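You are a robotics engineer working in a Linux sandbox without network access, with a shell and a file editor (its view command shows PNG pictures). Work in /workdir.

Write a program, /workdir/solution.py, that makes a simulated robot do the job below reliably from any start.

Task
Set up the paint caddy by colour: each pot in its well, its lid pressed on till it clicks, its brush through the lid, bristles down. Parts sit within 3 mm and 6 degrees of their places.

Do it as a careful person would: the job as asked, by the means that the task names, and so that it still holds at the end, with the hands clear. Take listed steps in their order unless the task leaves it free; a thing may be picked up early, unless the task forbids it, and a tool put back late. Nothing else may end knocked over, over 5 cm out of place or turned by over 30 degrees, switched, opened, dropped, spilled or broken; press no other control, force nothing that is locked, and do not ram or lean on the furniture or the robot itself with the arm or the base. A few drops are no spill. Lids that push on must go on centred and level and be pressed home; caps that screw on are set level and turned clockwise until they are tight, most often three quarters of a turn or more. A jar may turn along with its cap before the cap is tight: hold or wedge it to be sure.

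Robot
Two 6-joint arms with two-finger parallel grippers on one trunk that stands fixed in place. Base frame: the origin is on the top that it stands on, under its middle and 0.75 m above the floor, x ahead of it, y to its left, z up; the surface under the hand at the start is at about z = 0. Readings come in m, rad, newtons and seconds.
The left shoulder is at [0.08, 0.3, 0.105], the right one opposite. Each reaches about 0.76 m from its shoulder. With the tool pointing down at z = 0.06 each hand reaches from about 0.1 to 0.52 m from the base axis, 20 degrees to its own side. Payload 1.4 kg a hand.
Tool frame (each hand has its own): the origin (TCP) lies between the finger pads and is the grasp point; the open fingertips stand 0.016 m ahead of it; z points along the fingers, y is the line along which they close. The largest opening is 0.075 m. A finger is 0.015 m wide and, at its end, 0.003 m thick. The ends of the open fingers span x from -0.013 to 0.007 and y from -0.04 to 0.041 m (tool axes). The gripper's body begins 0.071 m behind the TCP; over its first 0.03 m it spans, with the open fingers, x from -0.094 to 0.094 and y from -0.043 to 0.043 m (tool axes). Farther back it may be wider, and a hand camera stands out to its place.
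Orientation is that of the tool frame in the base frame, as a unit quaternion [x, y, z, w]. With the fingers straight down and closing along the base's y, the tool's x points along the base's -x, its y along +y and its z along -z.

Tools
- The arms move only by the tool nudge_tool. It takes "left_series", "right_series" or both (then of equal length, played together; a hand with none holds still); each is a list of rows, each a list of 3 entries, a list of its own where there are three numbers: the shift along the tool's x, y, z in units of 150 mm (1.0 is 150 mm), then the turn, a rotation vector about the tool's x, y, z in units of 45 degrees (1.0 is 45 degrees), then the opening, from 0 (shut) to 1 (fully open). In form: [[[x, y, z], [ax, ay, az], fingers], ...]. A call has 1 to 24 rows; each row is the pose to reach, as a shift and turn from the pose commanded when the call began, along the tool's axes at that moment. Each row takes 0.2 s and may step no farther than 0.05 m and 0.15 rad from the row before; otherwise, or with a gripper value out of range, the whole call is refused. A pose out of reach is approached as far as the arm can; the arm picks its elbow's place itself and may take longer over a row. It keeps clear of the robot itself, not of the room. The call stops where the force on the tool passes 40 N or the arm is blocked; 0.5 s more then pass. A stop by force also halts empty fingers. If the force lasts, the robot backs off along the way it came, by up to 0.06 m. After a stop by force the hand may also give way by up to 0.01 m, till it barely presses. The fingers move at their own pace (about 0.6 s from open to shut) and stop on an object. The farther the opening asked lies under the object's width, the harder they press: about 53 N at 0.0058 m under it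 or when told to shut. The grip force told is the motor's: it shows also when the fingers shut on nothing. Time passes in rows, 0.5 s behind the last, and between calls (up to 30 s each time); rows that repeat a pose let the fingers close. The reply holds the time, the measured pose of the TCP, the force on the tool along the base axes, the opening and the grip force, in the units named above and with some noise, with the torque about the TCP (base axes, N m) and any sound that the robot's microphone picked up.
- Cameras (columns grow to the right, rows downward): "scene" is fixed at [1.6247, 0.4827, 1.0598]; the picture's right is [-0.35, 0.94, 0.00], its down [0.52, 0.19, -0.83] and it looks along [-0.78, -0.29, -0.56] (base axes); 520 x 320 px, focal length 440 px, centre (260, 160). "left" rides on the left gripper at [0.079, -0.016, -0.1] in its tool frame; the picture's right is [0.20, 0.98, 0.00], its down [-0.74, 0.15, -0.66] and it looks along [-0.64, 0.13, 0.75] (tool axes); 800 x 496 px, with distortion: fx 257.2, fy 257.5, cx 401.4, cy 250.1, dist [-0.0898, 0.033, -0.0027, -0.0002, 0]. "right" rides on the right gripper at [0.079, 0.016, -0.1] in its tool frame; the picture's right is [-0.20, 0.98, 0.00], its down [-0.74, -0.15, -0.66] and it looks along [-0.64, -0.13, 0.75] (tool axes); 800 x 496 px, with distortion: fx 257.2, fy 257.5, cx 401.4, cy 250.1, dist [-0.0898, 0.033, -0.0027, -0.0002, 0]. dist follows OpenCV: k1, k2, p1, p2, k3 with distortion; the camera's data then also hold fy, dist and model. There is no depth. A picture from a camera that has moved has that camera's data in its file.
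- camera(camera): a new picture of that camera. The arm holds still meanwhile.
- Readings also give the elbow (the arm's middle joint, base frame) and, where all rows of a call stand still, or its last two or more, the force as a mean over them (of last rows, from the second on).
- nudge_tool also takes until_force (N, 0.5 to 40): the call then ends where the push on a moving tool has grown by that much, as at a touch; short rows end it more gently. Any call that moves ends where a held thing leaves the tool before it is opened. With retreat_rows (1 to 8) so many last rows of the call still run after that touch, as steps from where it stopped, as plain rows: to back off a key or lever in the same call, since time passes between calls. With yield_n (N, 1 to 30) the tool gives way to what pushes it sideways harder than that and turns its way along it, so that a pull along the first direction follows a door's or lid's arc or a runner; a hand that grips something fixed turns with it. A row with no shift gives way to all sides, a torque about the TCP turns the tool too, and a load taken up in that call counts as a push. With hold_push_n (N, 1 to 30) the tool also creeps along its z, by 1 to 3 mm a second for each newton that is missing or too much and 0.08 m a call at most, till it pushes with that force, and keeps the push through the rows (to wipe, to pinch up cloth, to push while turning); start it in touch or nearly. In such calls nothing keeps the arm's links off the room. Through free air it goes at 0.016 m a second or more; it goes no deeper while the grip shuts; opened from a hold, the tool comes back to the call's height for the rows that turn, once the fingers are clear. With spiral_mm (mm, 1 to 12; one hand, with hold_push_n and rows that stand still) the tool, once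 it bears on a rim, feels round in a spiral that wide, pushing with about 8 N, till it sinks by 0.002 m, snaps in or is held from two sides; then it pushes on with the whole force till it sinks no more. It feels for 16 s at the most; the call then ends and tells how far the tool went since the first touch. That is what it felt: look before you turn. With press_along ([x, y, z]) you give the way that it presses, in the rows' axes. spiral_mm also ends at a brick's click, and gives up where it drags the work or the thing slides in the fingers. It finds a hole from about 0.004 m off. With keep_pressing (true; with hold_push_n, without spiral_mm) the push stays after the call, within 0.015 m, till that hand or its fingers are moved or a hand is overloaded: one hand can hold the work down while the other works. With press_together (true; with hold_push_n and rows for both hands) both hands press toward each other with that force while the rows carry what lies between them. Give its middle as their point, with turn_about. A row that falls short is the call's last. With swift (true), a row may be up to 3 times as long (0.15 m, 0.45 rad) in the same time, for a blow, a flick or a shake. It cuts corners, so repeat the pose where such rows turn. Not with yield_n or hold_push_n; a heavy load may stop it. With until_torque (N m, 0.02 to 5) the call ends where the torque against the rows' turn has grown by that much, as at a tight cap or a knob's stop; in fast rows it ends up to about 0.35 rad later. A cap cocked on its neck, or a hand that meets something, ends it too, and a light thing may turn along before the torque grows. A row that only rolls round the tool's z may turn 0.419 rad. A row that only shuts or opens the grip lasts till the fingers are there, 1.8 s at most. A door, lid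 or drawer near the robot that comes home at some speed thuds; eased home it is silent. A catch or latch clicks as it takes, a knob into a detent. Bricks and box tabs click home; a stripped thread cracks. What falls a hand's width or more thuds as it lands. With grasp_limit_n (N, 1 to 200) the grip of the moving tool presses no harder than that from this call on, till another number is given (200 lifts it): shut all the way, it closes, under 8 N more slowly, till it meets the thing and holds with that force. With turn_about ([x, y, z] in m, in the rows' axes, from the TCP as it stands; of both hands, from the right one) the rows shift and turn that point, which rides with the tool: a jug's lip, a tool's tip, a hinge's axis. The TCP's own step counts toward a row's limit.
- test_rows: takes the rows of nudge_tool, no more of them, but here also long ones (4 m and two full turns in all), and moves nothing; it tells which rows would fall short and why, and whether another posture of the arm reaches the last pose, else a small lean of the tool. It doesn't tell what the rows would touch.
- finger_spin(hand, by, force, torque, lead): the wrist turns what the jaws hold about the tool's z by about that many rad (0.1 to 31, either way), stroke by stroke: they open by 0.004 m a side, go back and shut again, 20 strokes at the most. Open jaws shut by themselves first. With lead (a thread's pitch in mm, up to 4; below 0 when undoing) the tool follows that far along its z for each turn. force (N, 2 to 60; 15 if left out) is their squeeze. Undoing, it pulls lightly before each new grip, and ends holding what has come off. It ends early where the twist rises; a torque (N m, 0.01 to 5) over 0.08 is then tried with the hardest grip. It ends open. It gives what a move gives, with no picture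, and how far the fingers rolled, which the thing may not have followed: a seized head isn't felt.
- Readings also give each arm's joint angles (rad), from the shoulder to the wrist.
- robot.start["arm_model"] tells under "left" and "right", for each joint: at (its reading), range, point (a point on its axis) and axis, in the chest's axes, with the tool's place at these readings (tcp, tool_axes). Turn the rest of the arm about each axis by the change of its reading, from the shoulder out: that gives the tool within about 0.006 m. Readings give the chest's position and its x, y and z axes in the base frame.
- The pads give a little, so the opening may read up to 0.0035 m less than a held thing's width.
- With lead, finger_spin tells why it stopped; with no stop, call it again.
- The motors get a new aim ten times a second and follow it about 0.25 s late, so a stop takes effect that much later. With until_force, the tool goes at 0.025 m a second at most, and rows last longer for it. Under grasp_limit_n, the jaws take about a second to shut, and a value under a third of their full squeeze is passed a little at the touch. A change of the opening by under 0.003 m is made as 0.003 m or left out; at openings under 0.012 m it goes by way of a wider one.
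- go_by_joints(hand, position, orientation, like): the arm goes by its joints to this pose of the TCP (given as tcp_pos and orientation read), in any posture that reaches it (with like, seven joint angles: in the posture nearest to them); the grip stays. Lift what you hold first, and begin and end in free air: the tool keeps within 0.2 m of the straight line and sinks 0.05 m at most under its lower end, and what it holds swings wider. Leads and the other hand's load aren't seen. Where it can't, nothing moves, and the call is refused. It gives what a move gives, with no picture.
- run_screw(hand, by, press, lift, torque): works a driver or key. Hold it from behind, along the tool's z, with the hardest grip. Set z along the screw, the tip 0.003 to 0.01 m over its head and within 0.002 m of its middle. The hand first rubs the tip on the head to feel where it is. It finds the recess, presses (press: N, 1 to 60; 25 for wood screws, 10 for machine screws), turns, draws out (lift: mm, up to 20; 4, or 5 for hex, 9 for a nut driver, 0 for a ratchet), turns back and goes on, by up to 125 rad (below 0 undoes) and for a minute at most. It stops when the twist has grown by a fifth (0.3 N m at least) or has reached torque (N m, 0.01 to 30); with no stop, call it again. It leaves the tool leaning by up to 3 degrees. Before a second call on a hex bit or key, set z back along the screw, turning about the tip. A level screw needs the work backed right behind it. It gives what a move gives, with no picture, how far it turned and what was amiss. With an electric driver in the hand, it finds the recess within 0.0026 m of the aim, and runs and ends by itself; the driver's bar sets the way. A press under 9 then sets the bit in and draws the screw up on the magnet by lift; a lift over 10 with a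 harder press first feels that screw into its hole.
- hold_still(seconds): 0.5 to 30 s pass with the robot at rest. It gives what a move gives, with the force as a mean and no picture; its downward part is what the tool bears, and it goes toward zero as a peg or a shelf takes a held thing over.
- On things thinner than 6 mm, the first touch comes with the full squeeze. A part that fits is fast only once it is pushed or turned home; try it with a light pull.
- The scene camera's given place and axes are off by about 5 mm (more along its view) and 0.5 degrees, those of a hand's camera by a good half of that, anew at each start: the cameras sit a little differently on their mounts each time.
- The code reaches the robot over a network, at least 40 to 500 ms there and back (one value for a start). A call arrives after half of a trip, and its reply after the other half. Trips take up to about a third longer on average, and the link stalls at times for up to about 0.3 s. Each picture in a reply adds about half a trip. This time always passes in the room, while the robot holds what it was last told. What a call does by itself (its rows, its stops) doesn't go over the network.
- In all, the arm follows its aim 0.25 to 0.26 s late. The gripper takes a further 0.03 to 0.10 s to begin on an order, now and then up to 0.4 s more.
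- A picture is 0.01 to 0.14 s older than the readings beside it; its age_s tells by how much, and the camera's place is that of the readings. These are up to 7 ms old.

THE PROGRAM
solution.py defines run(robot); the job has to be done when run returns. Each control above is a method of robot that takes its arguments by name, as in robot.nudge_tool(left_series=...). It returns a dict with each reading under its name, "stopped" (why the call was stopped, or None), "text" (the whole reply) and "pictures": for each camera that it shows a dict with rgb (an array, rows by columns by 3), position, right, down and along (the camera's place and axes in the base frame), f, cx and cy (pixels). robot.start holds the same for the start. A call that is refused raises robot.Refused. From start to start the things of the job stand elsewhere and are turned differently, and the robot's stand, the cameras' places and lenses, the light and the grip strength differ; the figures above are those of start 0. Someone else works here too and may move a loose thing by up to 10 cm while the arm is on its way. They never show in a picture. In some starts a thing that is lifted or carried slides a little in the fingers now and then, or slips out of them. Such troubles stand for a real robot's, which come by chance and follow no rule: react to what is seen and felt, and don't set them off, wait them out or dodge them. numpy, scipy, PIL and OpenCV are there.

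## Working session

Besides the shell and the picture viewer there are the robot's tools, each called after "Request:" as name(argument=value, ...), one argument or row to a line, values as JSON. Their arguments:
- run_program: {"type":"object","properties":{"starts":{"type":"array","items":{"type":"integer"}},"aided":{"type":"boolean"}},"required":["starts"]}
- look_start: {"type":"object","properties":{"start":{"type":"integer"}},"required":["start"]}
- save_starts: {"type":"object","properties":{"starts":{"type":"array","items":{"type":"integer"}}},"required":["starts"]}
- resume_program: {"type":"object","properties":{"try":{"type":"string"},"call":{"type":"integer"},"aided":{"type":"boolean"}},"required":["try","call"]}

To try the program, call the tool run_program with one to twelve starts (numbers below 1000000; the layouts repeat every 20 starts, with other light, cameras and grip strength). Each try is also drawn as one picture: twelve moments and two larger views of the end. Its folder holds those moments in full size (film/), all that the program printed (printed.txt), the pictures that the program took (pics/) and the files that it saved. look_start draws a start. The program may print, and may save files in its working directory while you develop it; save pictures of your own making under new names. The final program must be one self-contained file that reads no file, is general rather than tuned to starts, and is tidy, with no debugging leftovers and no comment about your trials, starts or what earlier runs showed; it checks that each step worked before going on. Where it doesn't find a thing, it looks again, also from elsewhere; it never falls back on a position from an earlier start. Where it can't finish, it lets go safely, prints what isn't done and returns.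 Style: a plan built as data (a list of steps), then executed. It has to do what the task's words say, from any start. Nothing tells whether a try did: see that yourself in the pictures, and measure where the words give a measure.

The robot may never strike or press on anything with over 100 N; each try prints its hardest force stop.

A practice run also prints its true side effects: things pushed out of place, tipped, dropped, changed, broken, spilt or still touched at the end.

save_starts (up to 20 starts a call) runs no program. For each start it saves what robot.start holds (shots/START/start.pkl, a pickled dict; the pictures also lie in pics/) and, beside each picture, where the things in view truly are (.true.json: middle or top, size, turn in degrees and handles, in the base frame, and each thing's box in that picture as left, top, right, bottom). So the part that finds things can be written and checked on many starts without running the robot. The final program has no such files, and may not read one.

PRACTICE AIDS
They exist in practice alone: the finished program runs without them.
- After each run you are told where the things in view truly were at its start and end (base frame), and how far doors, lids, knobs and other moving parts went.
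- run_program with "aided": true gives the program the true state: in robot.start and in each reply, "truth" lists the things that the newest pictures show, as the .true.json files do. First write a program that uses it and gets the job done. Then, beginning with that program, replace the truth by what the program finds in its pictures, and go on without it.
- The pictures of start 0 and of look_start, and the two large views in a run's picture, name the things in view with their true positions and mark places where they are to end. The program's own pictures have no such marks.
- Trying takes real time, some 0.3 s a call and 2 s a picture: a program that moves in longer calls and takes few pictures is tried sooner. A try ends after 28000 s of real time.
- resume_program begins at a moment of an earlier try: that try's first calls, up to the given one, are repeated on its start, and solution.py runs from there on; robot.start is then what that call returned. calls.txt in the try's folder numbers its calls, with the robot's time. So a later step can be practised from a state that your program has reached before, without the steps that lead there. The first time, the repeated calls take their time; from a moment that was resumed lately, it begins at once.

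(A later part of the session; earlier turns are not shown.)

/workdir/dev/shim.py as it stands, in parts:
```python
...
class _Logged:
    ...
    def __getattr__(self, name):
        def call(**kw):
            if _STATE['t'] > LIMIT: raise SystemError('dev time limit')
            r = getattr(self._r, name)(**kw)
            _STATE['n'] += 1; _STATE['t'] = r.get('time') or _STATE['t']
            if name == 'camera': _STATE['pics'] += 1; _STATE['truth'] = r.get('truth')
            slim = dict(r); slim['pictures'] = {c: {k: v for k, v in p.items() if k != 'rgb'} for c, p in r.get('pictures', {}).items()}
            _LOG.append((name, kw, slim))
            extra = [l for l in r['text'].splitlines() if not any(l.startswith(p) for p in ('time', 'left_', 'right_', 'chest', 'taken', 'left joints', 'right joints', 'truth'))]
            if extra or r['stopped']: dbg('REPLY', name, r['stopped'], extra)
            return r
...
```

```bash
cd /workdir; for s in 311 316 328 321 326; do echo "== $s"; grep -c "placed .* brush" runs/019_start$s/dbg.txt;  grep -h "placed .* brush\|TROUBLE\|BLOCKED\|REPLY" runs/019_start$s/dbg.txt | grep -v "heard: snap" | cut -c1-200; done
```

```text
== 311
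8
[34 p13 92s] TROUBLE None
[417 p68 614s] placed yellow brush True home False TRUE mid [ 433. -163.   96.] tilt 3 mine-true [-6.9  0.9 -0.4]
[460 p73 658s] placed yellow brush True home False TRUE mid [ 434. -164.   96.] tilt 2 mine-true [-6.4 -0.3 -0.4]
[500 p78 700s] placed yellow brush True home True TRUE mid [ 435. -163.   96.] tilt 0 mine-true [-6.2  0.9 -0.4]
[533 p83 740s] placed orange brush True home True TRUE mid [434. -76.  96.] tilt 0 mine-true [-6.4  1.4 -0.4]
[565 p88 777s] placed red brush True home True TRUE mid [435.  13.  96.] tilt 0 mine-true [-5.8  2.  -0.4]
[599 p93 816s] placed purple brush True home True TRUE mid [ 347. -163.   96.] tilt 0 mine-true [-6.9  0.3 -0.4]
[635 p98 857s] placed blue brush True home True TRUE mid [346. -76.  96.] tilt 0 mine-true [-6.8  0.8 -0.4]
[678 p103 904s] placed green brush True home True TRUE mid [344.  13.  96.] tilt 2 mine-true [-5.2  1.8 -0.4]
== 316
6
[36 p14 92s] TROUBLE None
[262 p46 395s] left 10.1 orange lid BLOCKED
[425 p70 623s] placed yellow brush True home True TRUE mid [ 436. -164.   96.] tilt 0 mine-true [-16.4  -2.8  -0.4]
[457 p75 661s] placed orange brush True home True TRUE mid [434. -76.  96.] tilt 0 mine-true [-13.9  -3.   -0.4]
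[492 p80 702s] placed red brush True home False TRUE mid [433.  13.  96.] tilt 3 mine-true [-12.9  -2.6  -0.4]
[527 p86 742s] placed purple brush True home True TRUE mid [ 346. -164.   96.] tilt 0 mine-true [-15.2  -1.8  -0.4]
[559 p91 778s] placed blue brush True home True TRUE mid [346. -77.  96.] tilt 0 mine-true [-14.   -1.4  -0.4]
[594 p96 817s] placed green brush True home True TRUE mid [347.  12.  96.] tilt 0 mine-true [-12.4  -0.8  -0.4]
== 328
6
[232 p42 408s] REPLY nudge_tool stopped in row 2 (right hand): the force on the tool passed its limit at 42 N (the readings are from after the stop); the commanded pose is now the measured one ['stops
[233 p42 409s] REPLY go_by_joints None ['stops so far: 1, the hardest at 42 N']
[234 p42 411s] REPLY nudge_tool None ['stops so far: 1, the hardest at 42 N']
[235 p42 413s] REPLY nudge_tool None ['stops so far: 1, the hardest at 42 N']
[237 p43 415s] REPLY nudge_tool None ['stops so far: 1, the hardest at 42 N']
[239 p44 417s] REPLY nudge_tool None ['stops so far: 1, the hardest at 42 N']
[240 p44 418s] REPLY nudge_tool None ['stops so far: 1, the hardest at 42 N']
[241 p44 420s] REPLY nudge_tool None ['stops so far: 1, the hardest at 42 N']
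[242 p44 421s] REPLY nudge_tool None ['stops so far: 1, the hardest at 42 N']
[243 p44 422s] REPLY nudge_tool None ['stops so far: 1, the hardest at 42 N']
[244 p44 423s] REPLY nudge_tool None ['stops so far: 1, the hardest at 42 N']
[245 p44 425s] REPLY nudge_tool None ['stops so far: 1, the hardest at 42 N']
[246 p44 426s] REPLY nudge_tool None ['stops so far: 1, the hardest at 42 N']
[247 p44 427s] REPLY nudge_tool None ['stops so far: 1, the hardest at 42 N']
[248 p44 428s] REPLY nudge_tool None ['stops so far: 1, the hardest at 42 N']
[249 p44 429s] REPLY nudge_tool None ['stops so far: 1, the hardest at 42 N']
[250 p44 430s] REPLY nudge_tool None ['stops so far: 1, the hardest at 42 N']
[251 p44 431s] REPLY nudge_tool None ['stops so far: 1, the hardest at 42 N']
[252 p44 434s] REPLY nudge_tool None ['stops so far: 1, the hardest at 42 N']
[254 p44 439s] REPLY nudge_tool None ['stops so far: 1, the hardest at 42 N']
[255 p44 440s] REPLY nudge_tool None ['stops so far: 1, the hardest at 42 N']
[256 p44 442s] REPLY nudge_tool None ['stops so far: 1, the hardest at 42 N']
[258 p45 447s] REPLY nudge_tool None ['stops so far: 1, the hardest at 42 N']
[260 p46 449s] REPLY nudge_tool None ['stops so far: 1, the hardest at 42 N']
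[261 p46 451s] REPLY nudge_tool None ['stops so far: 1, the hardest at 42 N']
[262 p46 452s] REPLY nudge_tool None ['stops so far: 1, the hardest at 42 N']
[263 p46 453s] REPLY nudge_tool None ['stops so far: 1, the hardest at 42 N']
[264 p46 454s] REPLY nudge_tool None ['stops so far: 1, the hardest at 42 N']
[265 p46 455s] REPLY nudge_tool None ['stops so far: 1, the hardest at 42 N']
[266 p46 457s] REPLY nudge_tool None ['stops so far: 1, the hardest at 42 N']
[267 p46 459s] REPLY nudge_tool None ['stops so far: 1, the hardest at 42 N']
[268 p46 464s] REPLY nudge_tool None ['stops so far: 1, the hardest at 42 N']
[270 p47 466s] REPLY nudge_tool None ['stops so far: 1, the hardest at 42 N']
[272 p48 468s] REPLY nudge_tool None ['stops so far: 1, the hardest at 42 N']
[273 p48 469s] REPLY nudge_tool None ['stops so far: 1, the hardest at 42 N']
[274 p48 470s] REPLY nudge_tool None ['stops so far: 1, the hardest at 42 N']
[275 p48 471s] REPLY nudge_tool None ['stops so far: 1, the hardest at 42 N']
[276 p48 472s] REPLY nudge_tool None ['stops so far: 1, the hardest at 42 N']
[277 p48 474s] REPLY nudge_tool None ['stops so far: 1, the hardest at 42 N']
[278 p48 475s] REPLY nudge_tool None ['stops so far: 1, the hardest at 42 N']
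[278 p48 475s] left 11.4 orange lid BLOCKED
[279 p48 476s] REPLY nudge_tool None ['stops so far: 1, the hardest at 42 N']
[280 p48 478s] REPLY nudge_tool None ['stops so far: 1, the hardest at 42 N']
[282 p49 480s] REPLY nudge_tool None ['stops so far: 1, the hardest at 42 N']
[284 p50 482s] REPLY nudge_tool None ['stops so far: 1, the hardest at 42 N']
[285 p50 483s] REPLY nudge_tool None ['stops so far: 1, the hardest at 42 N']
[286 p50 484s] REPLY nudge_tool None ['stops so far: 1, the hardest at 42 N']
[287 p50 486s] REPLY nudge_tool None ['stops so far: 1, the hardest at 42 N']
[288 p50 487s] REPLY nudge_tool None ['stops so far: 1, the hardest at 42 N']
[289 p50 488s] REPLY nudge_tool None ['stops so far: 1, the hardest at 42 N']
[290 p50 489s] REPLY nudge_tool None ['stops so far: 1, the hardest at 42 N']
[291 p50 492s] REPLY nudge_tool None ['stops so far: 1, the hardest at 42 N']
[293 p50 497s] REPLY nudge_tool None ['stops so far: 1, the hardest at 42 N']
[294 p50 498s] REPLY nudge_tool None ['stops so far: 1, the hardest at 42 N']
[295 p50 500s] REPLY nudge_tool None ['stops so far: 1, the hardest at 42 N']
[297 p51 505s] REPLY nudge_tool None ['stops so far: 1, the hardest at 42 N']
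[299 p52 508s] REPLY nudge_tool None ['stops so far: 1, the hardest at 42 N']
[300 p52 509s] REPLY nudge_tool None ['stops so far: 1, the hardest at 42 N']
[301 p52 510s] REPLY nudge_tool None ['stops so far: 1, the hardest at 42 N']
[302 p52 512s] REPLY nudge_tool None ['stops so far: 1, the hardest at 42 N']
[303 p52 513s] REPLY nudge_tool None ['stops so far: 1, the hardest at 42 N']
[304 p52 515s] REPLY nudge_tool None ['stops so far: 1, the hardest at 42 N']
[305 p52 517s] REPLY nudge_tool None ['stops so far: 1, the hardest at 42 N']
[306 p52 521s] REPLY nudge_tool None ['stops so far: 1, the hardest at 42 N']
[308 p53 523s] REPLY nudge_tool None ['stops so far: 1, the hardest at 42 N']
[310 p54 525s] REPLY nudge_tool None ['stops so far: 1, the hardest at 42 N']
[311 p54 526s] REPLY nudge_tool None ['stops so far: 1, the hardest at 42 N']
[312 p54 528s] REPLY nudge_tool None ['stops so far: 1, the hardest at 42 N']
[313 p54 529s] REPLY nudge_tool None ['stops so far: 1, the hardest at 42 N']
[314 p54 530s] REPLY nudge_tool None ['stops so far: 1, the hardest at 42 N']
[315 p54 531s] REPLY nudge_tool None ['stops so far: 1, the hardest at 42 N']
[316 p54 534s] REPLY nudge_tool None ['stops so far: 1, the hardest at 42 N']
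[318 p54 540s] REPLY nudge_tool None ['stops so far: 1, the hardest at 42 N']
[319 p54 541s] REPLY nudge_tool None ['stops so far: 1, the hardest at 42 N']
[320 p54 543s] REPLY nudge_tool None ['stops so far: 1, the hardest at 42 N']
[322 p55 550s] REPLY nudge_tool None ['stops so far: 1, the hardest at 42 N']
[324 p56 552s] REPLY nudge_tool None ['stops so far: 1, the hardest at 42 N']
[325 p56 553s] REPLY nudge_tool None ['stops so far: 1, the hardest at 42 N']
[326 p56 554s] REPLY nudge_tool None ['stops so far: 1, the hardest at 42 N']
[327 p56 555s] REPLY nudge_tool None ['stops so far: 1, the hardest at 42 N']
[328 p56 556s] REPLY nudge_tool None ['stops so far: 1, the hardest at 42 N']
[329 p56 558s] REPLY nudge_tool None ['stops so far: 1, the hardest at 42 N']
[330 p56 560s] REPLY nudge_tool None ['stops so far: 1, the hardest at 42 N']
[331 p56 564s] REPLY nudge_tool None ['stops so far: 1, the hardest at 42 N']
[333 p57 566s] REPLY nudge_tool None ['stops so far: 1, the hardest at 42 N']
[335 p58 568s] REPLY nudge_tool None ['stops so far: 1, the hardest at 42 N']
[336 p58 569s] REPLY nudge_tool None ['stops so far: 1, the hardest at 42 N']
[337 p58 570s] REPLY nudge_tool None ['stops so far: 1, the hardest at 42 N']
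[338 p58 571s] REPLY nudge_tool None ['stops so far: 1, the hardest at 42 N']
[339 p58 572s] REPLY nudge_tool None ['stops so far: 1, the hardest at 42 N']
[340 p58 574s] REPLY nudge_tool None ['stops so far: 1, the hardest at 42 N']
[341 p58 575s] REPLY nudge_tool None ['stops so far: 1, the hardest at 42 N']
[342 p58 577s] REPLY nudge_tool None ['stops so far: 1, the hardest at 42 N']
[344 p58 581s] REPLY nudge_tool None ['stops so far: 1, the hardest at 42 N']
[345 p58 582s] REPLY nudge_tool None ['stops so far: 1, the hardest at 42 N']
[346 p58 584s] REPLY nudge_tool None ['stops so far: 1, the hardest at 42 N']
[348 p59 589s] REPLY nudge_tool None ['stops so far: 1, the hardest at 42 N']
[350 p60 591s] REPLY nudge_tool None ['stops so far: 1, the hardest at 42 N']
[351 p60 592s] REPLY nudge_tool None ['stops so far: 1, the hardest at 42 N']
[352 p60 594s] REPLY nudge_tool None ['stops so far: 1, the hardest at 42 N']
[353 p60 595s] REPLY nudge_tool None ['stops so far: 1, the hardest at 42 N']
[354 p60 596s] REPLY nudge_tool None ['stops so far: 1, the hardest at 42 N']
[355 p60 598s] REPLY nudge_tool None ['stops so far: 1, the hardest at 42 N']
[356 p60 600s] REPLY nudge_tool None ['stops so far: 1, the hardest at 42 N']
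[357 p60 606s] REPLY nudge_tool None ['stops so far: 1, the hardest at 42 N']
[358 p60 608s] REPLY nudge_tool None ['stops so far: 1, the hardest at 42 N']
[360 p61 610s] REPLY nudge_tool None ['stops so far: 1, the hardest at 42 N']
[362 p62 612s] REPLY nudge_tool None ['stops so far: 1, the hardest at 42 N']
[363 p62 613s] REPLY nudge_tool None ['stops so far: 1, the hardest at 42 N']
[364 p62 614s] REPLY nudge_tool None ['stops so far: 1, the hardest at 42 N']
[365 p62 616s] REPLY nudge_tool None ['stops so far: 1, the hardest at 42 N']
[366 p62 617s] REPLY nudge_tool None ['stops so far: 1, the hardest at 42 N']
[367 p62 618s] REPLY nudge_tool None ['stops so far: 1, the hardest at 42 N']
[368 p62 619s] REPLY nudge_tool None ['stops so far: 1, the hardest at 42 N']
[369 p62 620s] REPLY nudge_tool None ['stops so far: 1, the hardest at 42 N']
[370 p62 622s] REPLY nudge_tool None ['stops so far: 1, the hardest at 42 N']
[371 p62 624s] REPLY nudge_tool None ['stops so far: 1, the hardest at 42 N']
[373 p62 628s] REPLY nudge_tool None ['stops so far: 1, the hardest at 42 N']
[374 p62 629s] REPLY nudge_tool None ['stops so far: 1, the hardest at 42 N']
[375 p62 631s] REPLY nudge_tool None ['stops so far: 1, the hardest at 42 N']
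[377 p63 638s] REPLY nudge_tool None ['stops so far: 1, the hardest at 42 N']
[379 p64 640s] REPLY nudge_tool None ['stops so far: 1, the hardest at 42 N']
[380 p64 641s] REPLY nudge_tool None ['stops so far: 1, the hardest at 42 N']
[381 p64 642s] REPLY nudge_tool None ['stops so far: 1, the hardest at 42 N']
[382 p64 643s] REPLY nudge_tool None ['stops so far: 1, the hardest at 42 N']
[383 p64 644s] REPLY nudge_tool None ['stops so far: 1, the hardest at 42 N']
[384 p64 646s] REPLY nudge_tool None ['stops so far: 1, the hardest at 42 N']
[385 p64 648s] REPLY nudge_tool None ['stops so far: 1, the hardest at 42 N']
[386 p64 650s] REPLY nudge_tool None ['stops so far: 1, the hardest at 42 N']
[387 p64 655s] REPLY nudge_tool None ['stops so far: 1, the hardest at 42 N']
[389 p65 658s] REPLY nudge_tool None ['stops so far: 1, the hardest at 42 N']
[391 p66 660s] REPLY nudge_tool None ['stops so far: 1, the hardest at 42 N']
[392 p66 661s] REPLY nudge_tool None ['stops so far: 1, the hardest at 42 N']
[393 p66 662s] REPLY nudge_tool None ['stops so far: 1, the hardest at 42 N']
[394 p66 663s] REPLY nudge_tool None ['stops so far: 1, the hardest at 42 N']
[395 p66 664s] REPLY nudge_tool None ['stops so far: 1, the hardest at 42 N']
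[396 p66 666s] REPLY nudge_tool None ['stops so far: 1, the hardest at 42 N']
[397 p66 667s] REPLY nudge_tool None ['stops so far: 1, the hardest at 42 N']
[398 p66 670s] REPLY nudge_tool None ['stops so far: 1, the hardest at 42 N']
[400 p66 674s] REPLY nudge_tool None ['stops so far: 1, the hardest at 42 N']
[401 p66 676s] REPLY nudge_tool None ['stops so far: 1, the hardest at 42 N']
[402 p66 678s] REPLY nudge_tool None ['stops so far: 1, the hardest at 42 N']
[404 p67 682s] REPLY nudge_tool None ['stops so far: 1, the hardest at 42 N']
[406 p68 684s] REPLY nudge_tool None ['stops so far: 1, the hardest at 42 N']
[407 p68 685s] REPLY nudge_tool None ['stops so far: 1, the hardest at 42 N']
[408 p68 687s] REPLY nudge_tool None ['stops so far: 1, the hardest at 42 N']
[409 p68 688s] REPLY nudge_tool None ['stops so far: 1, the hardest at 42 N']
[410 p68 689s] REPLY nudge_tool None ['stops so far: 1, the hardest at 42 N']
[411 p68 690s] REPLY nudge_tool None ['stops so far: 1, the hardest at 42 N']
[412 p68 692s] REPLY nudge_tool None ['stops so far: 1, the hardest at 42 N']
[413 p68 693s] REPLY nudge_tool None ['stops so far: 1, the hardest at 42 N']
[414 p68 695s] REPLY nudge_tool None ['stops so far: 1, the hardest at 42 N']
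[415 p68 699s] REPLY nudge_tool None ['stops so far: 1, the hardest at 42 N']
[417 p69 701s] REPLY nudge_tool None ['stops so far: 1, the hardest at 42 N']
[419 p70 703s] REPLY nudge_tool None ['stops so far: 1, the hardest at 42 N']
[420 p70 704s] REPLY nudge_tool None ['stops so far: 1, the hardest at 42 N']
[421 p70 706s] REPLY nudge_tool None ['stops so far: 1, the hardest at 42 N']
[422 p70 707s] REPLY nudge_tool None ['stops so far: 1, the hardest at 42 N']
[423 p70 708s] REPLY nudge_tool None ['stops so far: 1, the hardest at 42 N']
[424 p70 709s] REPLY nudge_tool None ['stops so far: 1, the hardest at 42 N']
[425 p70 710s] REPLY nudge_tool None ['stops so far: 1, the hardest at 42 N']
[426 p70 711s] REPLY nudge_tool None ['stops so far: 1, the hardest at 42 N']
[428 p71 714s] REPLY nudge_tool None ['stops so far: 1, the hardest at 42 N']
[429 p71 715s] REPLY nudge_tool None ['stops so far: 1, the hardest at 42 N']
[430 p71 716s] REPLY nudge_tool None ['stops so far: 1, the hardest at 42 N']
[431 p71 717s] REPLY nudge_tool None ['stops so far: 1, the hardest at 42 N']
[432 p71 719s] REPLY nudge_tool None ['stops so far: 1, the hardest at 42 N']
[433 p71 720s] REPLY nudge_tool None ['stops so far: 1, the hardest at 42 N']
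[434 p72 720s] placed yellow brush True home True TRUE mid [ 435. -163.   96.] tilt 0 mine-true [ 9.8  4.7 -0.4]
[435 p72 726s] REPLY nudge_tool None ['stops so far: 1, the hardest at 42 N']
[437 p73 728s] REPLY nudge_tool None ['stops so far: 1, the hardest at 42 N']
[438 p73 730s] REPLY nudge_tool None ['stops so far: 1, the hardest at 42 N']
[439 p73 731s] REPLY nudge_tool None ['stops so far: 1, the hardest at 42 N']
[440 p73 732s] REPLY nudge_tool None ['stops so far: 1, the hardest at 42 N']
[441 p73 733s] REPLY nudge_tool None ['stops so far: 1, the hardest at 42 N']
[442 p73 735s] REPLY nudge_tool None ['stops so far: 1, the hardest at 42 N']
[443 p73 736s] REPLY nudge_tool None ['stops so far: 1, the hardest at 42 N']
[444 p73 737s] REPLY nudge_tool None ['stops so far: 1, the hardest at 42 N']
[445 p73 739s] REPLY nudge_tool None ['stops so far: 1, the hardest at 42 N']
[446 p73 743s] REPLY nudge_tool None ['stops so far: 1, the hardest at 42 N']
[448 p74 745s] REPLY nudge_tool None ['stops so far: 1, the hardest at 42 N']
[450 p75 748s] REPLY nudge_tool None ['stops so far: 1, the hardest at 42 N']
[451 p75 749s] REPLY nudge_tool None ['stops so far: 1, the hardest at 42 N']
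[452 p75 750s] REPLY nudge_tool None ['stops so far: 1, the hardest at 42 N']
[453 p75 751s] REPLY nudge_tool None ['stops so far: 1, the hardest at 42 N']
[454 p75 752s] REPLY nudge_tool None ['stops so far: 1, the hardest at 42 N']
[455 p75 753s] REPLY nudge_tool None ['stops so far: 1, the hardest at 42 N']
[456 p75 754s] REPLY nudge_tool None ['stops so far: 1, the hardest at 42 N']
[457 p75 755s] REPLY nudge_tool None ['stops so far: 1, the hardest at 42 N']
[458 p75 757s] REPLY nudge_tool None ['stops so far: 1, the hardest at 42 N']
[459 p75 758s] REPLY nudge_tool None ['stops so far: 1, the hardest at 42 N']
[460 p75 759s] REPLY nudge_tool None ['stops so far: 1, the hardest at 42 N']
[461 p75 760s] REPLY nudge_tool None ['stops so far: 1, the hardest at 42 N']
[462 p75 761s] REPLY nudge_tool None ['stops so far: 1, the hardest at 42 N']
[464 p76 763s] REPLY nudge_tool None ['stops so far: 1, the hardest at 42 N']
[465 p76 764s] REPLY nudge_tool None ['stops so far: 1, the hardest at 42 N']
[466 p76 766s] REPLY nudge_tool None ['stops so far: 1, the hardest at 42 N']
[467 p76 767s] REPLY nudge_tool None ['stops so far: 1, the hardest at 42 N']
[468 p76 768s] REPLY nudge_tool None ['stops so far: 1, the hardest at 42 N']
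[469 p76 769s] REPLY nudge_tool None ['stops so far: 1, the hardest at 42 N']
[470 p76 771s] REPLY nudge_tool None ['stops so far: 1, the hardest at 42 N']
[471 p77 771s] placed orange brush True home True TRUE mid [434. -75.  96.] tilt 0 mine-true [ 9.5  4.3 -0.4]
[472 p77 777s] REPLY nudge_tool None ['stops so far: 1, the hardest at 42 N']
[473 p77 783s] REPLY nudge_tool None ['stops so far: 1, the hardest at 42 N']
[474 p77 786s] REPLY nudge_tool None ['stops so far: 1, the hardest at 42 N']
[476 p78 788s] REPLY nudge_tool None ['stops so far: 1, the hardest at 42 N']
[477 p78 790s] REPLY nudge_tool None ['stops so far: 1, the hardest at 42 N']
[478 p78 791s] REPLY nudge_tool None ['stops so far: 1, the hardest at 42 N']
[479 p78 792s] REPLY nudge_tool None ['stops so far: 1, the hardest at 42 N']
[480 p78 793s] REPLY nudge_tool None ['stops so far: 1, the hardest at 42 N']
[481 p78 794s] REPLY nudge_tool None ['stops so far: 1, the hardest at 42 N']
[482 p78 796s] REPLY nudge_tool None ['stops so far: 1, the hardest at 42 N']
[483 p78 798s] REPLY nudge_tool None ['stops so far: 1, the hardest at 42 N']
[484 p78 801s] REPLY nudge_tool None ['stops so far: 1, the hardest at 42 N']
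[486 p79 804s] REPLY nudge_tool None ['stops so far: 1, the hardest at 42 N']
[488 p80 806s] REPLY nudge_tool None ['stops so far: 1, the hardest at 42 N']
[489 p80 807s] REPLY nudge_tool None ['stops so far: 1, the hardest at 42 N']
[490 p80 808s] REPLY nudge_tool None ['stops so far: 1, the hardest at 42 N']
[491 p80 809s] REPLY nudge_tool None ['stops so far: 1, the hardest at 42 N']
[492 p80 810s] REPLY nudge_tool None ['stops so far: 1, the hardest at 42 N']
[493 p80 811s] REPLY nudge_tool None ['stops so far: 1, the hardest at 42 N']
[494 p80 812s] REPLY nudge_tool None ['stops so far: 1, the hardest at 42 N']
[495 p80 814s] REPLY nudge_tool None ['stops so far: 1, the hardest at 42 N']
[496 p80 815s] REPLY nudge_tool None ['stops so far: 1, the hardest at 42 N']
[497 p80 816s] REPLY nudge_tool None ['stops so far: 1, the hardest at 42 N']
[499 p81 818s] REPLY nudge_tool None ['stops so far: 1, the hardest at 42 N']
[500 p81 819s] REPLY nudge_tool None ['stops so far: 1, the hardest at 42 N']
[501 p81 820s] REPLY nudge_tool None ['stops so far: 1, the hardest at 42 N']
[502 p81 822s] REPLY nudge_tool None ['stops so far: 1, the hardest at 42 N']
[503 p81 823s] REPLY nudge_tool None ['stops so far: 1, the hardest at 42 N']
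[504 p81 824s] REPLY nudge_tool None ['stops so far: 1, the hardest at 42 N']
[505 p81 825s] REPLY nudge_tool None ['stops so far: 1, the hardest at 42 N']
[506 p81 826s] REPLY nudge_tool None ['stops so far: 1, the hardest at 42 N']
[507 p81 828s] REPLY nudge_tool None ['stops so far: 1, the hardest at 42 N']
[508 p82 828s] placed red brush True home True TRUE mid [435.  14.  96.] tilt 0 mine-true [ 8.9  5.  -0.4]
[509 p82 836s] REPLY nudge_tool None ['stops so far: 1, the hardest at 42 N']
[510 p82 841s] REPLY nudge_tool None ['stops so far: 1, the hardest at 42 N']
[512 p83 843s] REPLY nudge_tool None ['stops so far: 1, the hardest at 42 N']
[513 p83 844s] REPLY nudge_tool None ['stops so far: 1, the hardest at 42 N']
[514 p83 845s] REPLY nudge_tool None ['stops so far: 1, the hardest at 42 N']
[515 p83 846s] REPLY nudge_tool None ['stops so far: 1, the hardest at 42 N']
[516 p83 848s] REPLY nudge_tool None ['stops so far: 1, the hardest at 42 N']
[517 p83 849s] REPLY nudge_tool None ['stops so far: 1, the hardest at 42 N']
[518 p83 850s] REPLY nudge_tool None ['stops so far: 1, the hardest at 42 N']
[519 p83 852s] REPLY nudge_tool None ['stops so far: 1, the hardest at 42 N']
[520 p83 854s] REPLY nudge_tool None ['stops so far: 1, the hardest at 42 N']
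[521 p83 856s] REPLY nudge_tool None ['stops so far: 1, the hardest at 42 N']
[523 p84 859s] REPLY nudge_tool None ['stops so far: 1, the hardest at 42 N']
[525 p85 861s] REPLY nudge_tool None ['stops so far: 1, the hardest at 42 N']
[526 p85 862s] REPLY nudge_tool None ['stops so far: 1, the hardest at 42 N']
[527 p85 863s] REPLY nudge_tool None ['stops so far: 1, the hardest at 42 N']
[528 p85 864s] REPLY nudge_tool None ['stops so far: 1, the hardest at 42 N']
[529 p85 865s] REPLY nudge_tool None ['stops so far: 1, the hardest at 42 N']
[530 p85 866s] REPLY nudge_tool None ['stops so far: 1, the hardest at 42 N']
[531 p85 868s] REPLY nudge_tool None ['stops so far: 1, the hardest at 42 N']
[532 p85 869s] REPLY nudge_tool None ['stops so far: 1, the hardest at 42 N']
[533 p85 870s] REPLY nudge_tool None ['stops so far: 1, the hardest at 42 N']
[535 p86 872s] REPLY nudge_tool None ['stops so far: 1, the hardest at 42 N']
[536 p86 873s] REPLY nudge_tool None ['stops so far: 1, the hardest at 42 N']
[537 p86 874s] REPLY nudge_tool None ['stops so far: 1, the hardest at 42 N']
[538 p86 875s] REPLY nudge_tool None ['stops so far: 1, the hardest at 42 N']
[539 p86 877s] REPLY nudge_tool None ['stops so far: 1, the hardest at 42 N']
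[540 p86 878s] REPLY nudge_tool None ['stops so far: 1, the hardest at 42 N']
[541 p86 879s] REPLY nudge_tool None ['stops so far: 1, the hardest at 42 N']
[542 p86 880s] REPLY nudge_tool None ['stops so far: 1, the hardest at 42 N']
[543 p86 882s] REPLY nudge_tool None ['stops so far: 1, the hardest at 42 N']
[544 p87 882s] placed purple brush True home True TRUE mid [ 346. -164.   96.] tilt 0 mine-true [ 9.9  3.9 -0.4]
[545 p87 888s] REPLY nudge_tool None ['stops so far: 1, the hardest at 42 N']
[547 p88 890s] REPLY nudge_tool None ['stops so far: 1, the hardest at 42 N']
[548 p88 891s] REPLY nudge_tool None ['stops so far: 1, the hardest at 42 N']
[549 p88 892s] REPLY nudge_tool None ['stops so far: 1, the hardest at 42 N']
[550 p88 894s] REPLY nudge_tool None ['stops so far: 1, the hardest at 42 N']
[551 p88 895s] REPLY nudge_tool None ['stops so far: 1, the hardest at 42 N']
[552 p88 896s] REPLY nudge_tool None ['stops so far: 1, the hardest at 42 N']
[553 p88 897s] REPLY nudge_tool None ['stops so far: 1, the hardest at 42 N']
[554 p88 898s] REPLY nudge_tool None ['stops so far: 1, the hardest at 42 N']
[555 p88 900s] REPLY nudge_tool None ['stops so far: 1, the hardest at 42 N']
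[556 p88 903s] REPLY nudge_tool None ['stops so far: 1, the hardest at 42 N']
[558 p89 905s] REPLY nudge_tool None ['stops so far: 1, the hardest at 42 N']
[560 p90 908s] REPLY nudge_tool None ['stops so far: 1, the hardest at 42 N']
[561 p90 909s] REPLY nudge_tool None ['stops so far: 1, the hardest at 42 N']
[562 p90 910s] REPLY nudge_tool None ['stops so far: 1, the hardest at 42 N']
[563 p90 911s] REPLY nudge_tool None ['stops so far: 1, the hardest at 42 N']
[564 p90 912s] REPLY nudge_tool None ['stops so far: 1, the hardest at 42 N']
[565 p90 913s] REPLY nudge_tool None ['stops so far: 1, the hardest at 42 N']
[566 p90 914s] REPLY nudge_tool None ['stops so far: 1, the hardest at 42 N']
[567 p90 916s] REPLY nudge_tool None ['stops so far: 1, the hardest at 42 N']
[568 p90 917s] REPLY nudge_tool None ['stops so far: 1, the hardest at 42 N']
[569 p90 918s] REPLY nudge_tool None ['stops so far: 1, the hardest at 42 N']
[570 p90 919s] REPLY nudge_tool None ['stops so far: 1, the hardest at 42 N']
[571 p90 920s] REPLY nudge_tool None ['stops so far: 1, the hardest at 42 N']
[573 p91 923s] REPLY nudge_tool None ['stops so far: 1, the hardest at 42 N']
[574 p91 924s] REPLY nudge_tool None ['stops so far: 1, the hardest at 42 N']
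[575 p91 925s] REPLY nudge_tool None ['stops so far: 1, the hardest at 42 N']
[576 p91 926s] REPLY nudge_tool None ['stops so far: 1, the hardest at 42 N']
[577 p91 928s] REPLY nudge_tool None ['stops so far: 1, the hardest at 42 N']
[578 p92 928s] placed blue brush True home True TRUE mid [346. -76.  96.] tilt 0 mine-true [ 9.5  4.1 -0.4]
[579 p92 933s] REPLY nudge_tool None ['stops so far: 1, the hardest at 42 N']
[581 p93 936s] REPLY nudge_tool None ['stops so far: 1, the hardest at 42 N']
[582 p93 937s] REPLY nudge_tool None ['stops so far: 1, the hardest at 42 N']
[583 p93 938s] REPLY nudge_tool None ['stops so far: 1, the hardest at 42 N']
[584 p93 940s] REPLY nudge_tool None ['stops so far: 1, the hardest at 42 N']
[585 p93 941s] REPLY nudge_tool None ['stops so far: 1, the hardest at 42 N']
[586 p93 942s] REPLY nudge_tool None ['stops so far: 1, the hardest at 42 N']
[587 p93 943s] REPLY nudge_tool None ['stops so far: 1, the hardest at 42 N']
[588 p93 944s] REPLY nudge_tool None ['stops so far: 1, the hardest at 42 N']
[589 p93 946s] REPLY nudge_tool None ['stops so far: 1, the hardest at 42 N']
[590 p93 948s] REPLY nudge_tool None ['stops so far: 1, the hardest at 42 N']
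[591 p93 952s] REPLY nudge_tool None ['stops so far: 1, the hardest at 42 N']
[593 p94 954s] REPLY nudge_tool None ['stops so far: 1, the hardest at 42 N']
[595 p95 956s] REPLY nudge_tool None ['stops so far: 1, the hardest at 42 N']
[596 p95 958s] REPLY nudge_tool None ['stops so far: 1, the hardest at 42 N']
[597 p95 959s] REPLY nudge_tool None ['stops so far: 1, the hardest at 42 N']
[598 p95 960s] REPLY nudge_tool None ['stops so far: 1, the hardest at 42 N']
[599 p95 961s] REPLY nudge_tool None ['stops so far: 1, the hardest at 42 N']
[600 p95 962s] REPLY nudge_tool None ['stops so far: 1, the hardest at 42 N']
[601 p95 963s] REPLY nudge_tool None ['stops so far: 1, the hardest at 42 N']
[602 p95 964s] REPLY nudge_tool None ['stops so far: 1, the hardest at 42 N']
[604 p96 966s] REPLY nudge_tool None ['stops so far: 1, the hardest at 42 N']
[605 p96 968s] REPLY nudge_tool None ['stops so far: 1, the hardest at 42 N']
[606 p96 969s] REPLY nudge_tool None ['stops so far: 1, the hardest at 42 N']
[607 p96 970s] REPLY nudge_tool None ['stops so far: 1, the hardest at 42 N']
[608 p96 971s] REPLY nudge_tool None ['stops so far: 1, the hardest at 42 N']
[609 p96 972s] REPLY nudge_tool None ['stops so far: 1, the hardest at 42 N']
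[610 p96 974s] REPLY nudge_tool None ['stops so far: 1, the hardest at 42 N']
[611 p96 975s] REPLY nudge_tool None ['stops so far: 1, the hardest at 42 N']
[612 p96 977s] REPLY nudge_tool None ['stops so far: 1, the hardest at 42 N']
[613 p97 977s] placed green brush True home True TRUE mid [346.  15.  96.] tilt 0 mine-true [ 9.   3.3 -0.4]
[614 p97 981s] REPLY nudge_tool None ['stops so far: 1, the hardest at 42 N']
[616 p98 986s] REPLY nudge_tool None ['stops so far: 1, the hardest at 42 N']
== 321
6
[403 p66 650s] placed yellow brush True home True TRUE mid [ 436. -164.   96.] tilt 0 mine-true [-3.5 -4.  -0.4]
[436 p71 695s] placed orange brush True home True TRUE mid [434. -76.  96.] tilt 0 mine-true [-1.6 -4.4 -0.4]
[466 p76 735s] placed red brush True home True TRUE mid [435.  13.  96.] tilt 0 mine-true [ 0.7 -4.  -0.4]
[501 p81 780s] placed purple brush True home True TRUE mid [ 348. -163.   96.] tilt 1 mine-true [-3.7 -3.8 -0.4]
[536 p86 825s] placed blue brush True home True TRUE mid [346. -76.  96.] tilt 0 mine-true [-1.2 -2.9 -0.4]
[568 p91 868s] placed green brush True home True TRUE mid [344.  13.  96.] tilt 0 mine-true [ 2.3 -2.4 -0.4]
== 326
7
[414 p66 564s] placed yellow brush True home True TRUE mid [ 435. -163.   96.] tilt 0 mine-true [ 9.7 -0.7 -0.4]
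[447 p71 602s] placed orange brush True home True TRUE mid [433. -76.  96.] tilt 0 mine-true [10.8 -0.1 -0.4]
[480 p76 638s] placed red brush True home True TRUE mid [434.  13.  96.] tilt 0 mine-true [12.   0.1 -0.4]
[511 p81 670s] placed purple brush True home False TRUE mid [ 344. -163.   96.] tilt 2 mine-true [ 9.7 -0.1 -0.4]
[556 p86 713s] placed purple brush True home True TRUE mid [ 347. -162.   96.] tilt 0 mine-true [ 9.3 -0.9 -0.4]
[588 p91 748s] placed blue brush True home True TRUE mid [345. -76.  96.] tilt 0 mine-true [10.6  0.2 -0.4]
[620 p96 783s] placed green brush True home True TRUE mid [345.  13.  96.] tilt 0 mine-true [12.1  0.4 -0.4]
```

```bash
cd /workdir; sed -i "s/'right joints', 'truth'))\]/'right joints', 'truth', 'stops so far'))]/" dev/shim.py; cp -r src /tmp/src_019; cat dev/replay.py dev/t_err.py; cat dev/t_bias.py | head -50
```

```text
"""replay.py RUN_START [own] [prof] [ov]: feed a run's replies to its own solution.py (own) or the current one; states go to /tmp/st/RUN_START, overlays to /tmp/ov"""
import sys,pickle,glob,os,numpy as np,cv2,shutil
run=glob.glob("/workdir/runs/%03d_start%s"%(int(sys.argv[1].split("_")[0]),(sys.argv[1].split("_")+["*"])[1]))[0]
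start,log=pickle.load(open(run+'/log.pkl','rb'))
pics=sorted((f for f in glob.glob(run+'/pics/*.png') if not os.path.basename(f).startswith('000')),key=lambda f:int(os.path.basename(f).split('_')[0]))
class End(BaseException): pass
LAST={}
class Robot:
    replay=True
    class Refused(Exception): pass
    def __init__(s): s.start=start; s.i=0; s.p=0
    def __getattr__(s,name):
        def call(**kw):
            if s.i>=len(log): raise End('log ends')
            n,k,r=log[s.i]; s.i+=1
            if n!=name: raise End(f'diverged at {s.i}: {name} for {n}')
            if n=='camera':
                LAST.update(meta=list(r['pictures'].values())[0],path=pics[s.p])
                r=dict(r); r['pictures']={c:dict(p,rgb=cv2.imread(pics[s.p])[...,::-1]) for c,p in r['pictures'].items()}; s.p+=1
            return r
        return call
path=run+'/solution.py' if 'own' in sys.argv else '/workdir/solution.py'
G={}; exec(compile(open(path).read(),path,'exec'),G)
G['checkpoint']=lambda *a,**k:None
if 'ov' in sys.argv:
    shutil.rmtree('/tmp/ov',ignore_errors=True); os.makedirs('/tmp/ov'); G['KEEP_DIR']='/tmp/ov'
if 'prof' not in sys.argv:
    D='/tmp/st/'+sys.argv[1]; shutil.rmtree(D,ignore_errors=True); os.makedirs(D)
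    _pic=G['Arm'].picture; _ji=G['Job'].__init__; J=[]
    def ji(self,r): J.append(self); _ji(self,r)
    G['Job'].__init__=ji
    def picture(arm):
        v=_pic(arm); lo,J[0].lookouts=J[0].lookouts,None
        pickle.dump((J[0],arm,v.eye,dict(LAST),G['_STATE'].get('truth')),open(f'{D}/s{v.number:03d}.pkl','wb')); J[0].lookouts=lo; return v
    G['Arm'].picture=picture
def go():
    try: G['run'](Robot())
    except End as e: print(e)
if 'prof' in sys.argv:
    import cProfile,pstats; cProfile.run('go()','/tmp/prof'); pstats.Stats('/tmp/prof').sort_stats('cumtime').print_stats(45)
else: go()
exec(open('/workdir/dev/lib.py').read())
RUNS='13_28 13_30 13_32 13_34 13_36 13_37 13_39 12_5 12_9 12_13 12_18 10_1 10_6 10_11 9_0 9_3'.split()
def to_true(T):
    yc=round((T.caddy[1,3]-.025)/.05)*.05+.025; xc=.39 if T.caddy[0,3]>.32 else .26
    R=np.eye(3) if T.caddy[0,0]>0 else turn(UP*np.pi)
    return pose((xc,yc,CADDY_TOP),R)@inverse(T.caddy)
def err(T,t,frame,arm):
    M=to_true(T); mid=carry(M,Thing(t.kind,frame=frame).middle[None])[0]
    c=[x for x in _STATE['truth'] or [] if t.kind in x['name']]
    if not c: return None
    e=min((x['centre']-mid for x in c),key=np.linalg.norm)
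    al=unit(-arm.here[:3,0]*(1,1,0))
    return mm([e@al,e@np.cross(UP,al)*(1 if arm.name=='right' else -1),e[2]]) if np.linalg.norm(e)<.012 else None
def bench(runs,kinds=KINDS,show=False,held=False):
  R={}
  for run in runs:
   for n in range(11,count(run)+1):
    job,arm,eye,last,tr=load(run,n); T=job.table
    if not job.surveyed or (held and not arm.held) or not T.on_caddy(arm.here[:3,3]): continue
    near=[t for t in T.parts.values() if t.kind in kinds and t.frame is not None and t is not arm.held and distance(t.middle[:2],arm.here[:2,3])<.04 and not any(o.kind!=t.kind and o.frame is not None and o.middle[2]>t.middle[2] and distance(o.middle[:2],t.middle[:2])<.01 for o in T.parts.values())]
    if not (arm.held.kind in kinds if arm.held else near): continue
    job,arm,v=state(run,n,True); T=job.table
    def add(k,e,s):
        if e is not None:
            R.setdefault(k,[]).append(np.r_[e,100*s])
            if show: print(run,n,k,e,'%.2f'%s)
    if arm.held: add('held '+arm.held.kind,err(T,arm.held,arm.here@arm.in_hand,arm),0)
    else:
        for t in near:
            t=T.parts[t.kind,t.colour]; f,fit=T.locate(v,t,t.frame)
            if fit.good(.6): add(('seated ' if T.on_caddy(t.middle) else 'loose ')+t.kind,err(T,t,f,arm),fit.support)
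  for k,a in sorted(R.items()): a=np.array(a); print('  ',k,len(a),'true-mine',a.mean(0),'sd',a.std(0),'max %.1f'%np.hypot(a[:,0],a[:,1]).max())
if __name__=='__main__' and len(sys.argv)>1:
    for a in sys.argv[1:]:
        if '=' in a: exec(a)
    bench([a for a in sys.argv[1:] if a[0].isdigit()] or RUNS,[k for k in KINDS if k in sys.argv] or KINDS,show='show' in sys.argv,held='held' in sys.argv)
# brush after release against where the hand was reckoned to have it; lid's shift; in the hand's axes (along, outward)
exec(open('/workdir/dev/lib.py').read())
def lid_at(T,v,c):
    t=T.parts['lid',c]; w=np.r_[carry(T.caddy,WELLS)[T.layout.index(c)][:2],SEAT['lid']]
    f,fit=T.match(v,t,pose(w),np.array([.002,.002,.002,.004,.004,.0005]),(6,4,3,3))
    return f[:3,3]-w if fit.good(.7,.3) else np.full(3,np.nan)
out=[]
for run in sys.argv[1:]:
    hist=[]
    for n in range(40,count(run)+1):
        job,arm,eye,last,tr=load(run,n)
        if arm.held and arm.held.kind=='brush': hist.append((n,arm.held.colour)); continue
        if not hist: continue
        c=hist[0][1]; first=hist[0][0]; hist=[]
        t0=job.table.parts['brush',c]
        if t0.frame is None or not job.table.on_caddy(t0.middle): continue
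        rel=t0.frame.copy()
        j0,a0,v0=state(run,first,'only'); l0=lid_at(j0.table,v0,c)
        job,arm,v=state(run,n,'only'); T=job.table; t=T.parts['brush',c]
        l1=lid_at(T,v,c); f,fit=T.locate(v,t,pose(T.seat(t))); w=T.seat(t)
        al=unit(-arm.here[:3,0]*(1,1,0)); side=np.cross(UP,al)*(-1 if arm.name=='right' else 1); R=np.array([al,side])
        at=lambda F,h: carry(F,UP[None]*h)[0]-w
        row=dict(run=run,n=n,c=c,k=t.placings,arm=arm.name,well=T.layout.index(c),yaw=np.degrees(np.arctan2(al[1],al[0])),R=R,l0=l0,l1=l1,rel=at(rel,.047),relfoot=at(rel,0),hole=at(f,.047),top=at(f,.14),ax=f[:3,2],relax=rel[:3,2],tilt=np.degrees(np.arccos(-arm.here[2,2])),ok=fit.good(.8,.5))
        out.append(row)
pickle.dump(out,open('/tmp/bias_%s.pkl'%sys.argv[1],'wb'))
```

```bash
cd /workdir; grep -v "stops so far: 1, the hardest at 42 N'\]$" runs/019_start328/dbg.txt | awk -F'[[ ]' '$2>=205 && $2<=292' | grep -v "sight\|gap \|search\|verify\|check" | cut -c1-170 | head -70; grep -n "" runs/019_start316/dbg.txt | grep "red brush\|red lid" | tail -14 | cut -c1-200
```

```text
[205 p38 367s]    sink 0.0 [ 1.1 -0.6  0.6] [-0.8 -1.9 -2.9] [-0.1  0.   1.2]
[207 p38 371s] go right 2 [[238.0, -397.0, 103.0], [443.0, -158.0, 140.0]]
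[209 p39 376s] load yellow lid <20 s0.44 c0.64> swell -0.00 slip [ 1.6  2.1 -0.5  0.6 -0.2  0.2]
[209 p39 376s] load yellow lid <14 s0.33 c0.60> swell -0.07 slip [   1.  -396.4   -0.5    5.4   -0.4   15.7]
[209 p39 376s] go right 2 [[444.0, -160.0, 141.0], [443.0, -158.0, 140.0]]
[211 p40 379s] load yellow lid <19 s0.43 c0.63> swell -0.00 slip [ 1.3 11.7 -0.4  0.5 -0.2  0.2]
[211 p40 379s] load yellow lid <14 s0.35 c0.57> swell -0.04 slip [   2.2 -372.5   -0.6    3.7   -0.5   17.3]
[211 p40 379s] go right 2 [[445.0, -160.0, 141.0], [443.0, -158.0, 140.0]]
[213 p41 381s] load yellow lid <20 s0.44 c0.64> swell -0.01 slip [ 1.6 11.9 -0.5  0.5 -0.2  0.3]
[213 p41 381s] load yellow lid <30 s0.62 c0.69> swell -0.14 slip [ -0.7 205.3   0.1  -0.4  -0.7   6.4]
[213 p41 381s] hover yellow lid [ 1.8 -2.3 53.8] ax[11.1  1.3] TRUE mid [ 435. -165.  128.] tilt 1 mine-true [12.9  4.8 -5.7]
[215 p42 384s] near yellow lid [-0.4  1.4 33. ] ax[ 1.2 -0. ] TRUE mid [ 430. -162.  107.] tilt 10 mine-true [14.4  5.9 -5.5]
[216 p42 386s]    turn [-1.2  0.6 25.1] [ 6.2 -0.8  2.5] [4.2 1.7 0.9]
[217 p42 387s]    sink 18.5 [-0.9 -0.8 18.9] [ 5.6 -4.8 -2. ] [2.1 0.9 0.1]
[218 p42 388s]    sink 15.1 [ 0.8 -0.3 17.3] [  8.  -10.8  -1.5] [1.1 0.7 0.1]
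[219 p42 389s]    sink 14.2 [-1.1  0.  12.7] [ 5.9 -6.7 -2. ] [3.8 0.5 1.4]
[220 p42 390s]    sink 12.0 [-0.5 -0.6 12.6] [ 6.  -8.7 -2.1] [ 0.7 -0.1  0.3]
[221 p42 392s]    sink 12.0 [-0.6 -0.3 12.6] [ 7.9 -8.5 -1.6] [1.3 1.4 1. ]
[222 p42 393s]    sink 12.0 [ 1.9  1.2 12.2] [ 12.2 -18.3   1.2] [1.3 0.5 0.7]
[223 p42 394s]    sink 8.2 [0.7 0.  9.3] [ 10.4 -14.6  -1.1] [1.1 0.4 1.2]
[224 p42 395s]    sink 5.3 [-0.3 -0.6  5.2] [  8.8 -12.8  -3.5] [1.8 0.8 1.2]
[225 p42 396s]    sink 1.2 [ 0.2 -1.1  2.7] [  8.9 -14.7  -3.5] [-1.4 -0.5 -0.5]
[226 p42 397s]    sink 0.0 [-0.3  0.3  1.1] [  8.8 -16.7  -1.6] [ 0.3 -0.1  1. ]
[226 p42 397s] left 3.1 yellow lid 
[227 p42 400s] press 15 [ 0.   0.1 -1.2] ax[-1.  -0.4] [-0.5 -1.1 13.7] 0
[228 p42 402s] press 20 [-0.1 -0.3 -2.2] ax[-1.  -0.4] [-2.4 -0.6 21.8] 0
[229 p42 403s] press 25 [-1.9 -0.5 -7.9] ax[-0.5 -0.2] [-3.2 -1.2 23.9] 0
[230 p42 405s] press 29 [-1.  -1.1 -8.6] ax[-0.9 -0.2] [-4.7 -0.9 30.1] 0
[231 p42 406s] press 32 [-0.4 -0.9 -9.1] ax[-1.1 -0.3] [-4.8 -2.2 36. ] 0
[232 p42 408s] REPLY nudge_tool stopped in row 2 (right hand): the force on the tool passed its limit at 42 N (the readings are from after the stop); the commanded pose i
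[234 p42 411s] go right 2 [[441.0, -159.0, 135.0], [438.0, -160.0, 145.0]]
[236 p43 413s] load yellow lid <27 s0.73 c0.53> swell 0.02 slip [ -2.  -53.6   0.9  -0.    0.   -0.7]
[236 p43 413s] load yellow lid <26 s0.70 c0.53> swell 0.13 slip [ 0.6 -4.   0.9 -2.2 -0.8  5.3]
[236 p43 413s] hover yellow lid [-0.2  0.5 59. ] ax[-3.6 -0.9] TRUE mid [ 430. -163.  133.] tilt 10 mine-true [13.8  5.2 -5.3]
[238 p44 415s] near yellow lid [-0.2  0.6 38.9] ax[-0.6  0.1] TRUE mid [ 430. -163.  113.] tilt 7 mine-true [14.6  5.2 -5.7]
[239 p44 417s]    turn [-0.3 -0.4 33.6] [ 0.2 -1.1 -2.6] [-0.1  0.8  0.4]
[240 p44 418s]    sink 23.2 [-1.7 -1.2 23.5] [-1.7  4.5 -0.4] [-0.2  0.4  0.3]
[241 p44 420s]    sink 17.6 [-0.9  0.3 16.4] [ 1.2  1.2 -0.1] [-0.6  0.6  0.8]
[242 p44 421s]    sink 13.8 [ 1.1  0.7 13.7] [ 0.7 -5.  -0.9] [2.  0.9 1.1]
[243 p44 422s]    sink 12.3 [ 0.  -0.5 10.6] [-0.3  0.8 -2.5] [0.8 0.2 0.6]
[244 p44 423s]    sink 6.6 [-0.4  0.1  7.1] [ 1.2  1.1 -0.1] [-0.1  0.2  0.8]
[245 p44 425s]    sink 3.1 [-0.1 -0.1  3.8] [ 1.6 -0.8 -0.2] [0.6 0.6 0.6]
[246 p44 426s]    sink 0.0 [1.6 0.4 2.1] [ 3.4 -8.8 -0.2] [0.  0.7 1.6]
[247 p44 427s]    sink 0.0 [2.5 0.3 1.3] [  5.2 -12.7   4.3] [1.5 0.1 1.8]
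[248 p44 428s]    sink 0.0 [ 0.9  0.1 -0.6] [ 2.5 -7.   1.8] [0.  0.  0.2]
[249 p44 429s]    sink -0.6 [ 0.8  0.  -0.8] [ 2.5 -7.   1.8] [-0.2  0.1  0.1]
[250 p44 430s]    sink -0.8 [-1.4 -0.  -2.9] [-0.2  2.8  3.8] [-1.  -1.   0.3]
[251 p44 431s]    sink -2.9 [-0.5 -0.6 -3.3] [0.6 1.  1.8] [0.  0.2 0.8]
[251 p44 431s] left -1.3 yellow lid 
[252 p44 434s] press 15 [ 0.6 -1.  -3.8] ax[0.  0.2] [ 0.3  0.6 15.8] 0
[253 p44 436s] press 20 [ 1.1 -0.9 -6.4] ax[-0.1  0.2] [-0.3 -0.6 19.1] 1
[257 p45 442s] placed yellow lid True home True TRUE mid [ 434. -163.   69.] tilt 0 mine-true [10.   4.5 -0.4]
[257 p45 442s] CHECKPOINT 257
[257 p45 442s] choose orange lid [ 453.6 -395.9    8.7] ax[ 0. -0.] right cost 8.3 tilt 20.0 yaw -15.0  [444.1 -70.2  60.5]
[257 p45 442s] go right 3 [[440.0, -159.0, 117.0], [486.0, -268.0, 120.0], [450.0, -395.0, 71.0]]
[259 p46 447s] pick orange lid [ 454.8 -396.1    8.6] ax[ 0. -0.] change [ 0.  -0.1 -0.   1.3 -0.2 -0.1] hand off [-9.8 -5.7  9.4 -1.1  2.  48.5]
[260 p46 449s]    turn [-1.3 -1.1 41.1] [-3.6  4.7 -3.3] [0.8 0.4 0.8]
[261 p46 451s]    sink 28.8 [ 0.1  0.4 28.1] [-2.3 -3.5 -2.8] [1.1 0.7 1.8]
[262 p46 452s]    sink 21.7 [-0.5  0.1 23.1] [ 0.3  0.2 -4.4] [-0.1 -0.7  0.5]
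[263 p46 453s]    sink 18.9 [ 0.5  0.7 18.6] [-0.4 -3.7 -2.4] [1.  0.3 1.2]
[264 p46 454s]    sink 6.6 [-0.  -0.1  6.6] [ 0.3  0.2 -4.4] [-0.5 -0.4  1.1]
[265 p46 455s]    sink 0.0 [-0.2 -0.4  0.2] [ 0.  -1.8 -4.3] [0.3 0.4 0.7]
[267 p46 459s] go right 2 [[451.0, -395.0, 96.0], [441.0, -72.0, 139.0]]
[269 p47 464s] load orange lid <36 s0.82 c0.63> swell 0.01 slip [ 2.8 -7.3 -1.  -0.4 -0.2 -0.5]
[269 p47 464s] hover orange lid [ 0.  -1.  59.5] ax[-0.9 -0.6] TRUE mid [434. -76. 129.] tilt 1 mine-true [10.   4.6 -0.8]
[271 p48 466s] near orange lid [-1.2 -1.8 42.3] ax[-0.1 -0.2] TRUE mid [433. -77. 112.] tilt 0 mine-true [ 9.8  6.  -1. ]
[272 p48 468s]    sink 26.9 [ 1.2 -0.7 26.5] [ 8.5 -7.7  2.9] [3.3 2.6 2.2]
[273 p48 469s]    turn [-1.5  0.7 21.3] [ 3.  -2.8  6.2] [2.  0.7 1.4]
[274 p48 470s]    sink 16.4 [ 0.5 -0.4 18.2] [ 7.  -5.7 -1.7] [2.4 1.5 1.4]
[275 p48 471s]    sink 14.7 [-0.3  0.8 15.1] [ 4.5 -6.2  1.8] [2.4 0.8 1.5]
642:[473 p78 684s] near red brush [-2.9 -2.9 72.9] ax[1.1 1. ] TRUE mid [434.  13. 168.] tilt 2 mine-true [-13.9  -3.6   0.8]
651:[481 p79 692s] check red lid [1.3 1.1 0. ] ax[-0. -0.] <33 s1.00 c0.47>
652:[481 p79 692s] thread red brush miss [-0.   0.6  0. ] lid [1.  0.9]
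653:[481 p79 692s] pause red brush [ 1.1  0.5 22.3] ax[-0.2 -0.1] TRUE mid [436.  14. 117.] tilt 1 mine-true [-14.   -3.4   0.9]
662:[489 p79 700s] left 0.9 red brush 
665:[492 p80 702s] check red lid [1.1 0.9 0. ] ax[-0. -0.] <31 s1.00 c0.44>
666:[492 p80 702s] top red brush [-4.1 -1.7  0. ] lid [0.8 0.7]
667:[492 p80 702s] check red brush [1.3 0.9 0. ] ax[-1.8 -0.7] <64 s1.00 c0.82>
668:[492 p80 702s] placed red brush True home False TRUE mid [433.  13.  96.] tilt 3 mine-true [-12.9  -2.6  -0.4]
670:[492 p80 702s] choose red brush [422.4  11.3  21. ] ax[-1.8 -0.7] right cost 6.1 tilt 40.0 yaw 45.0  [421.1  10.4  21. ]
673:[494 p81 705s] check red lid [1.1 0.8 0. ] ax[-0. -0.] <32 s1.00 c0.46>
674:[494 p81 705s] top red brush [-3.3 -1.   0. ] lid [0.8 0.6]
675:[494 p81 705s] check red brush [-0.2  0.3  0. ] ax[0. 0.] <57 s0.90 c0.82>
818:[596 p97 821s] verify red brush <61 s1.00 c0.79>
```

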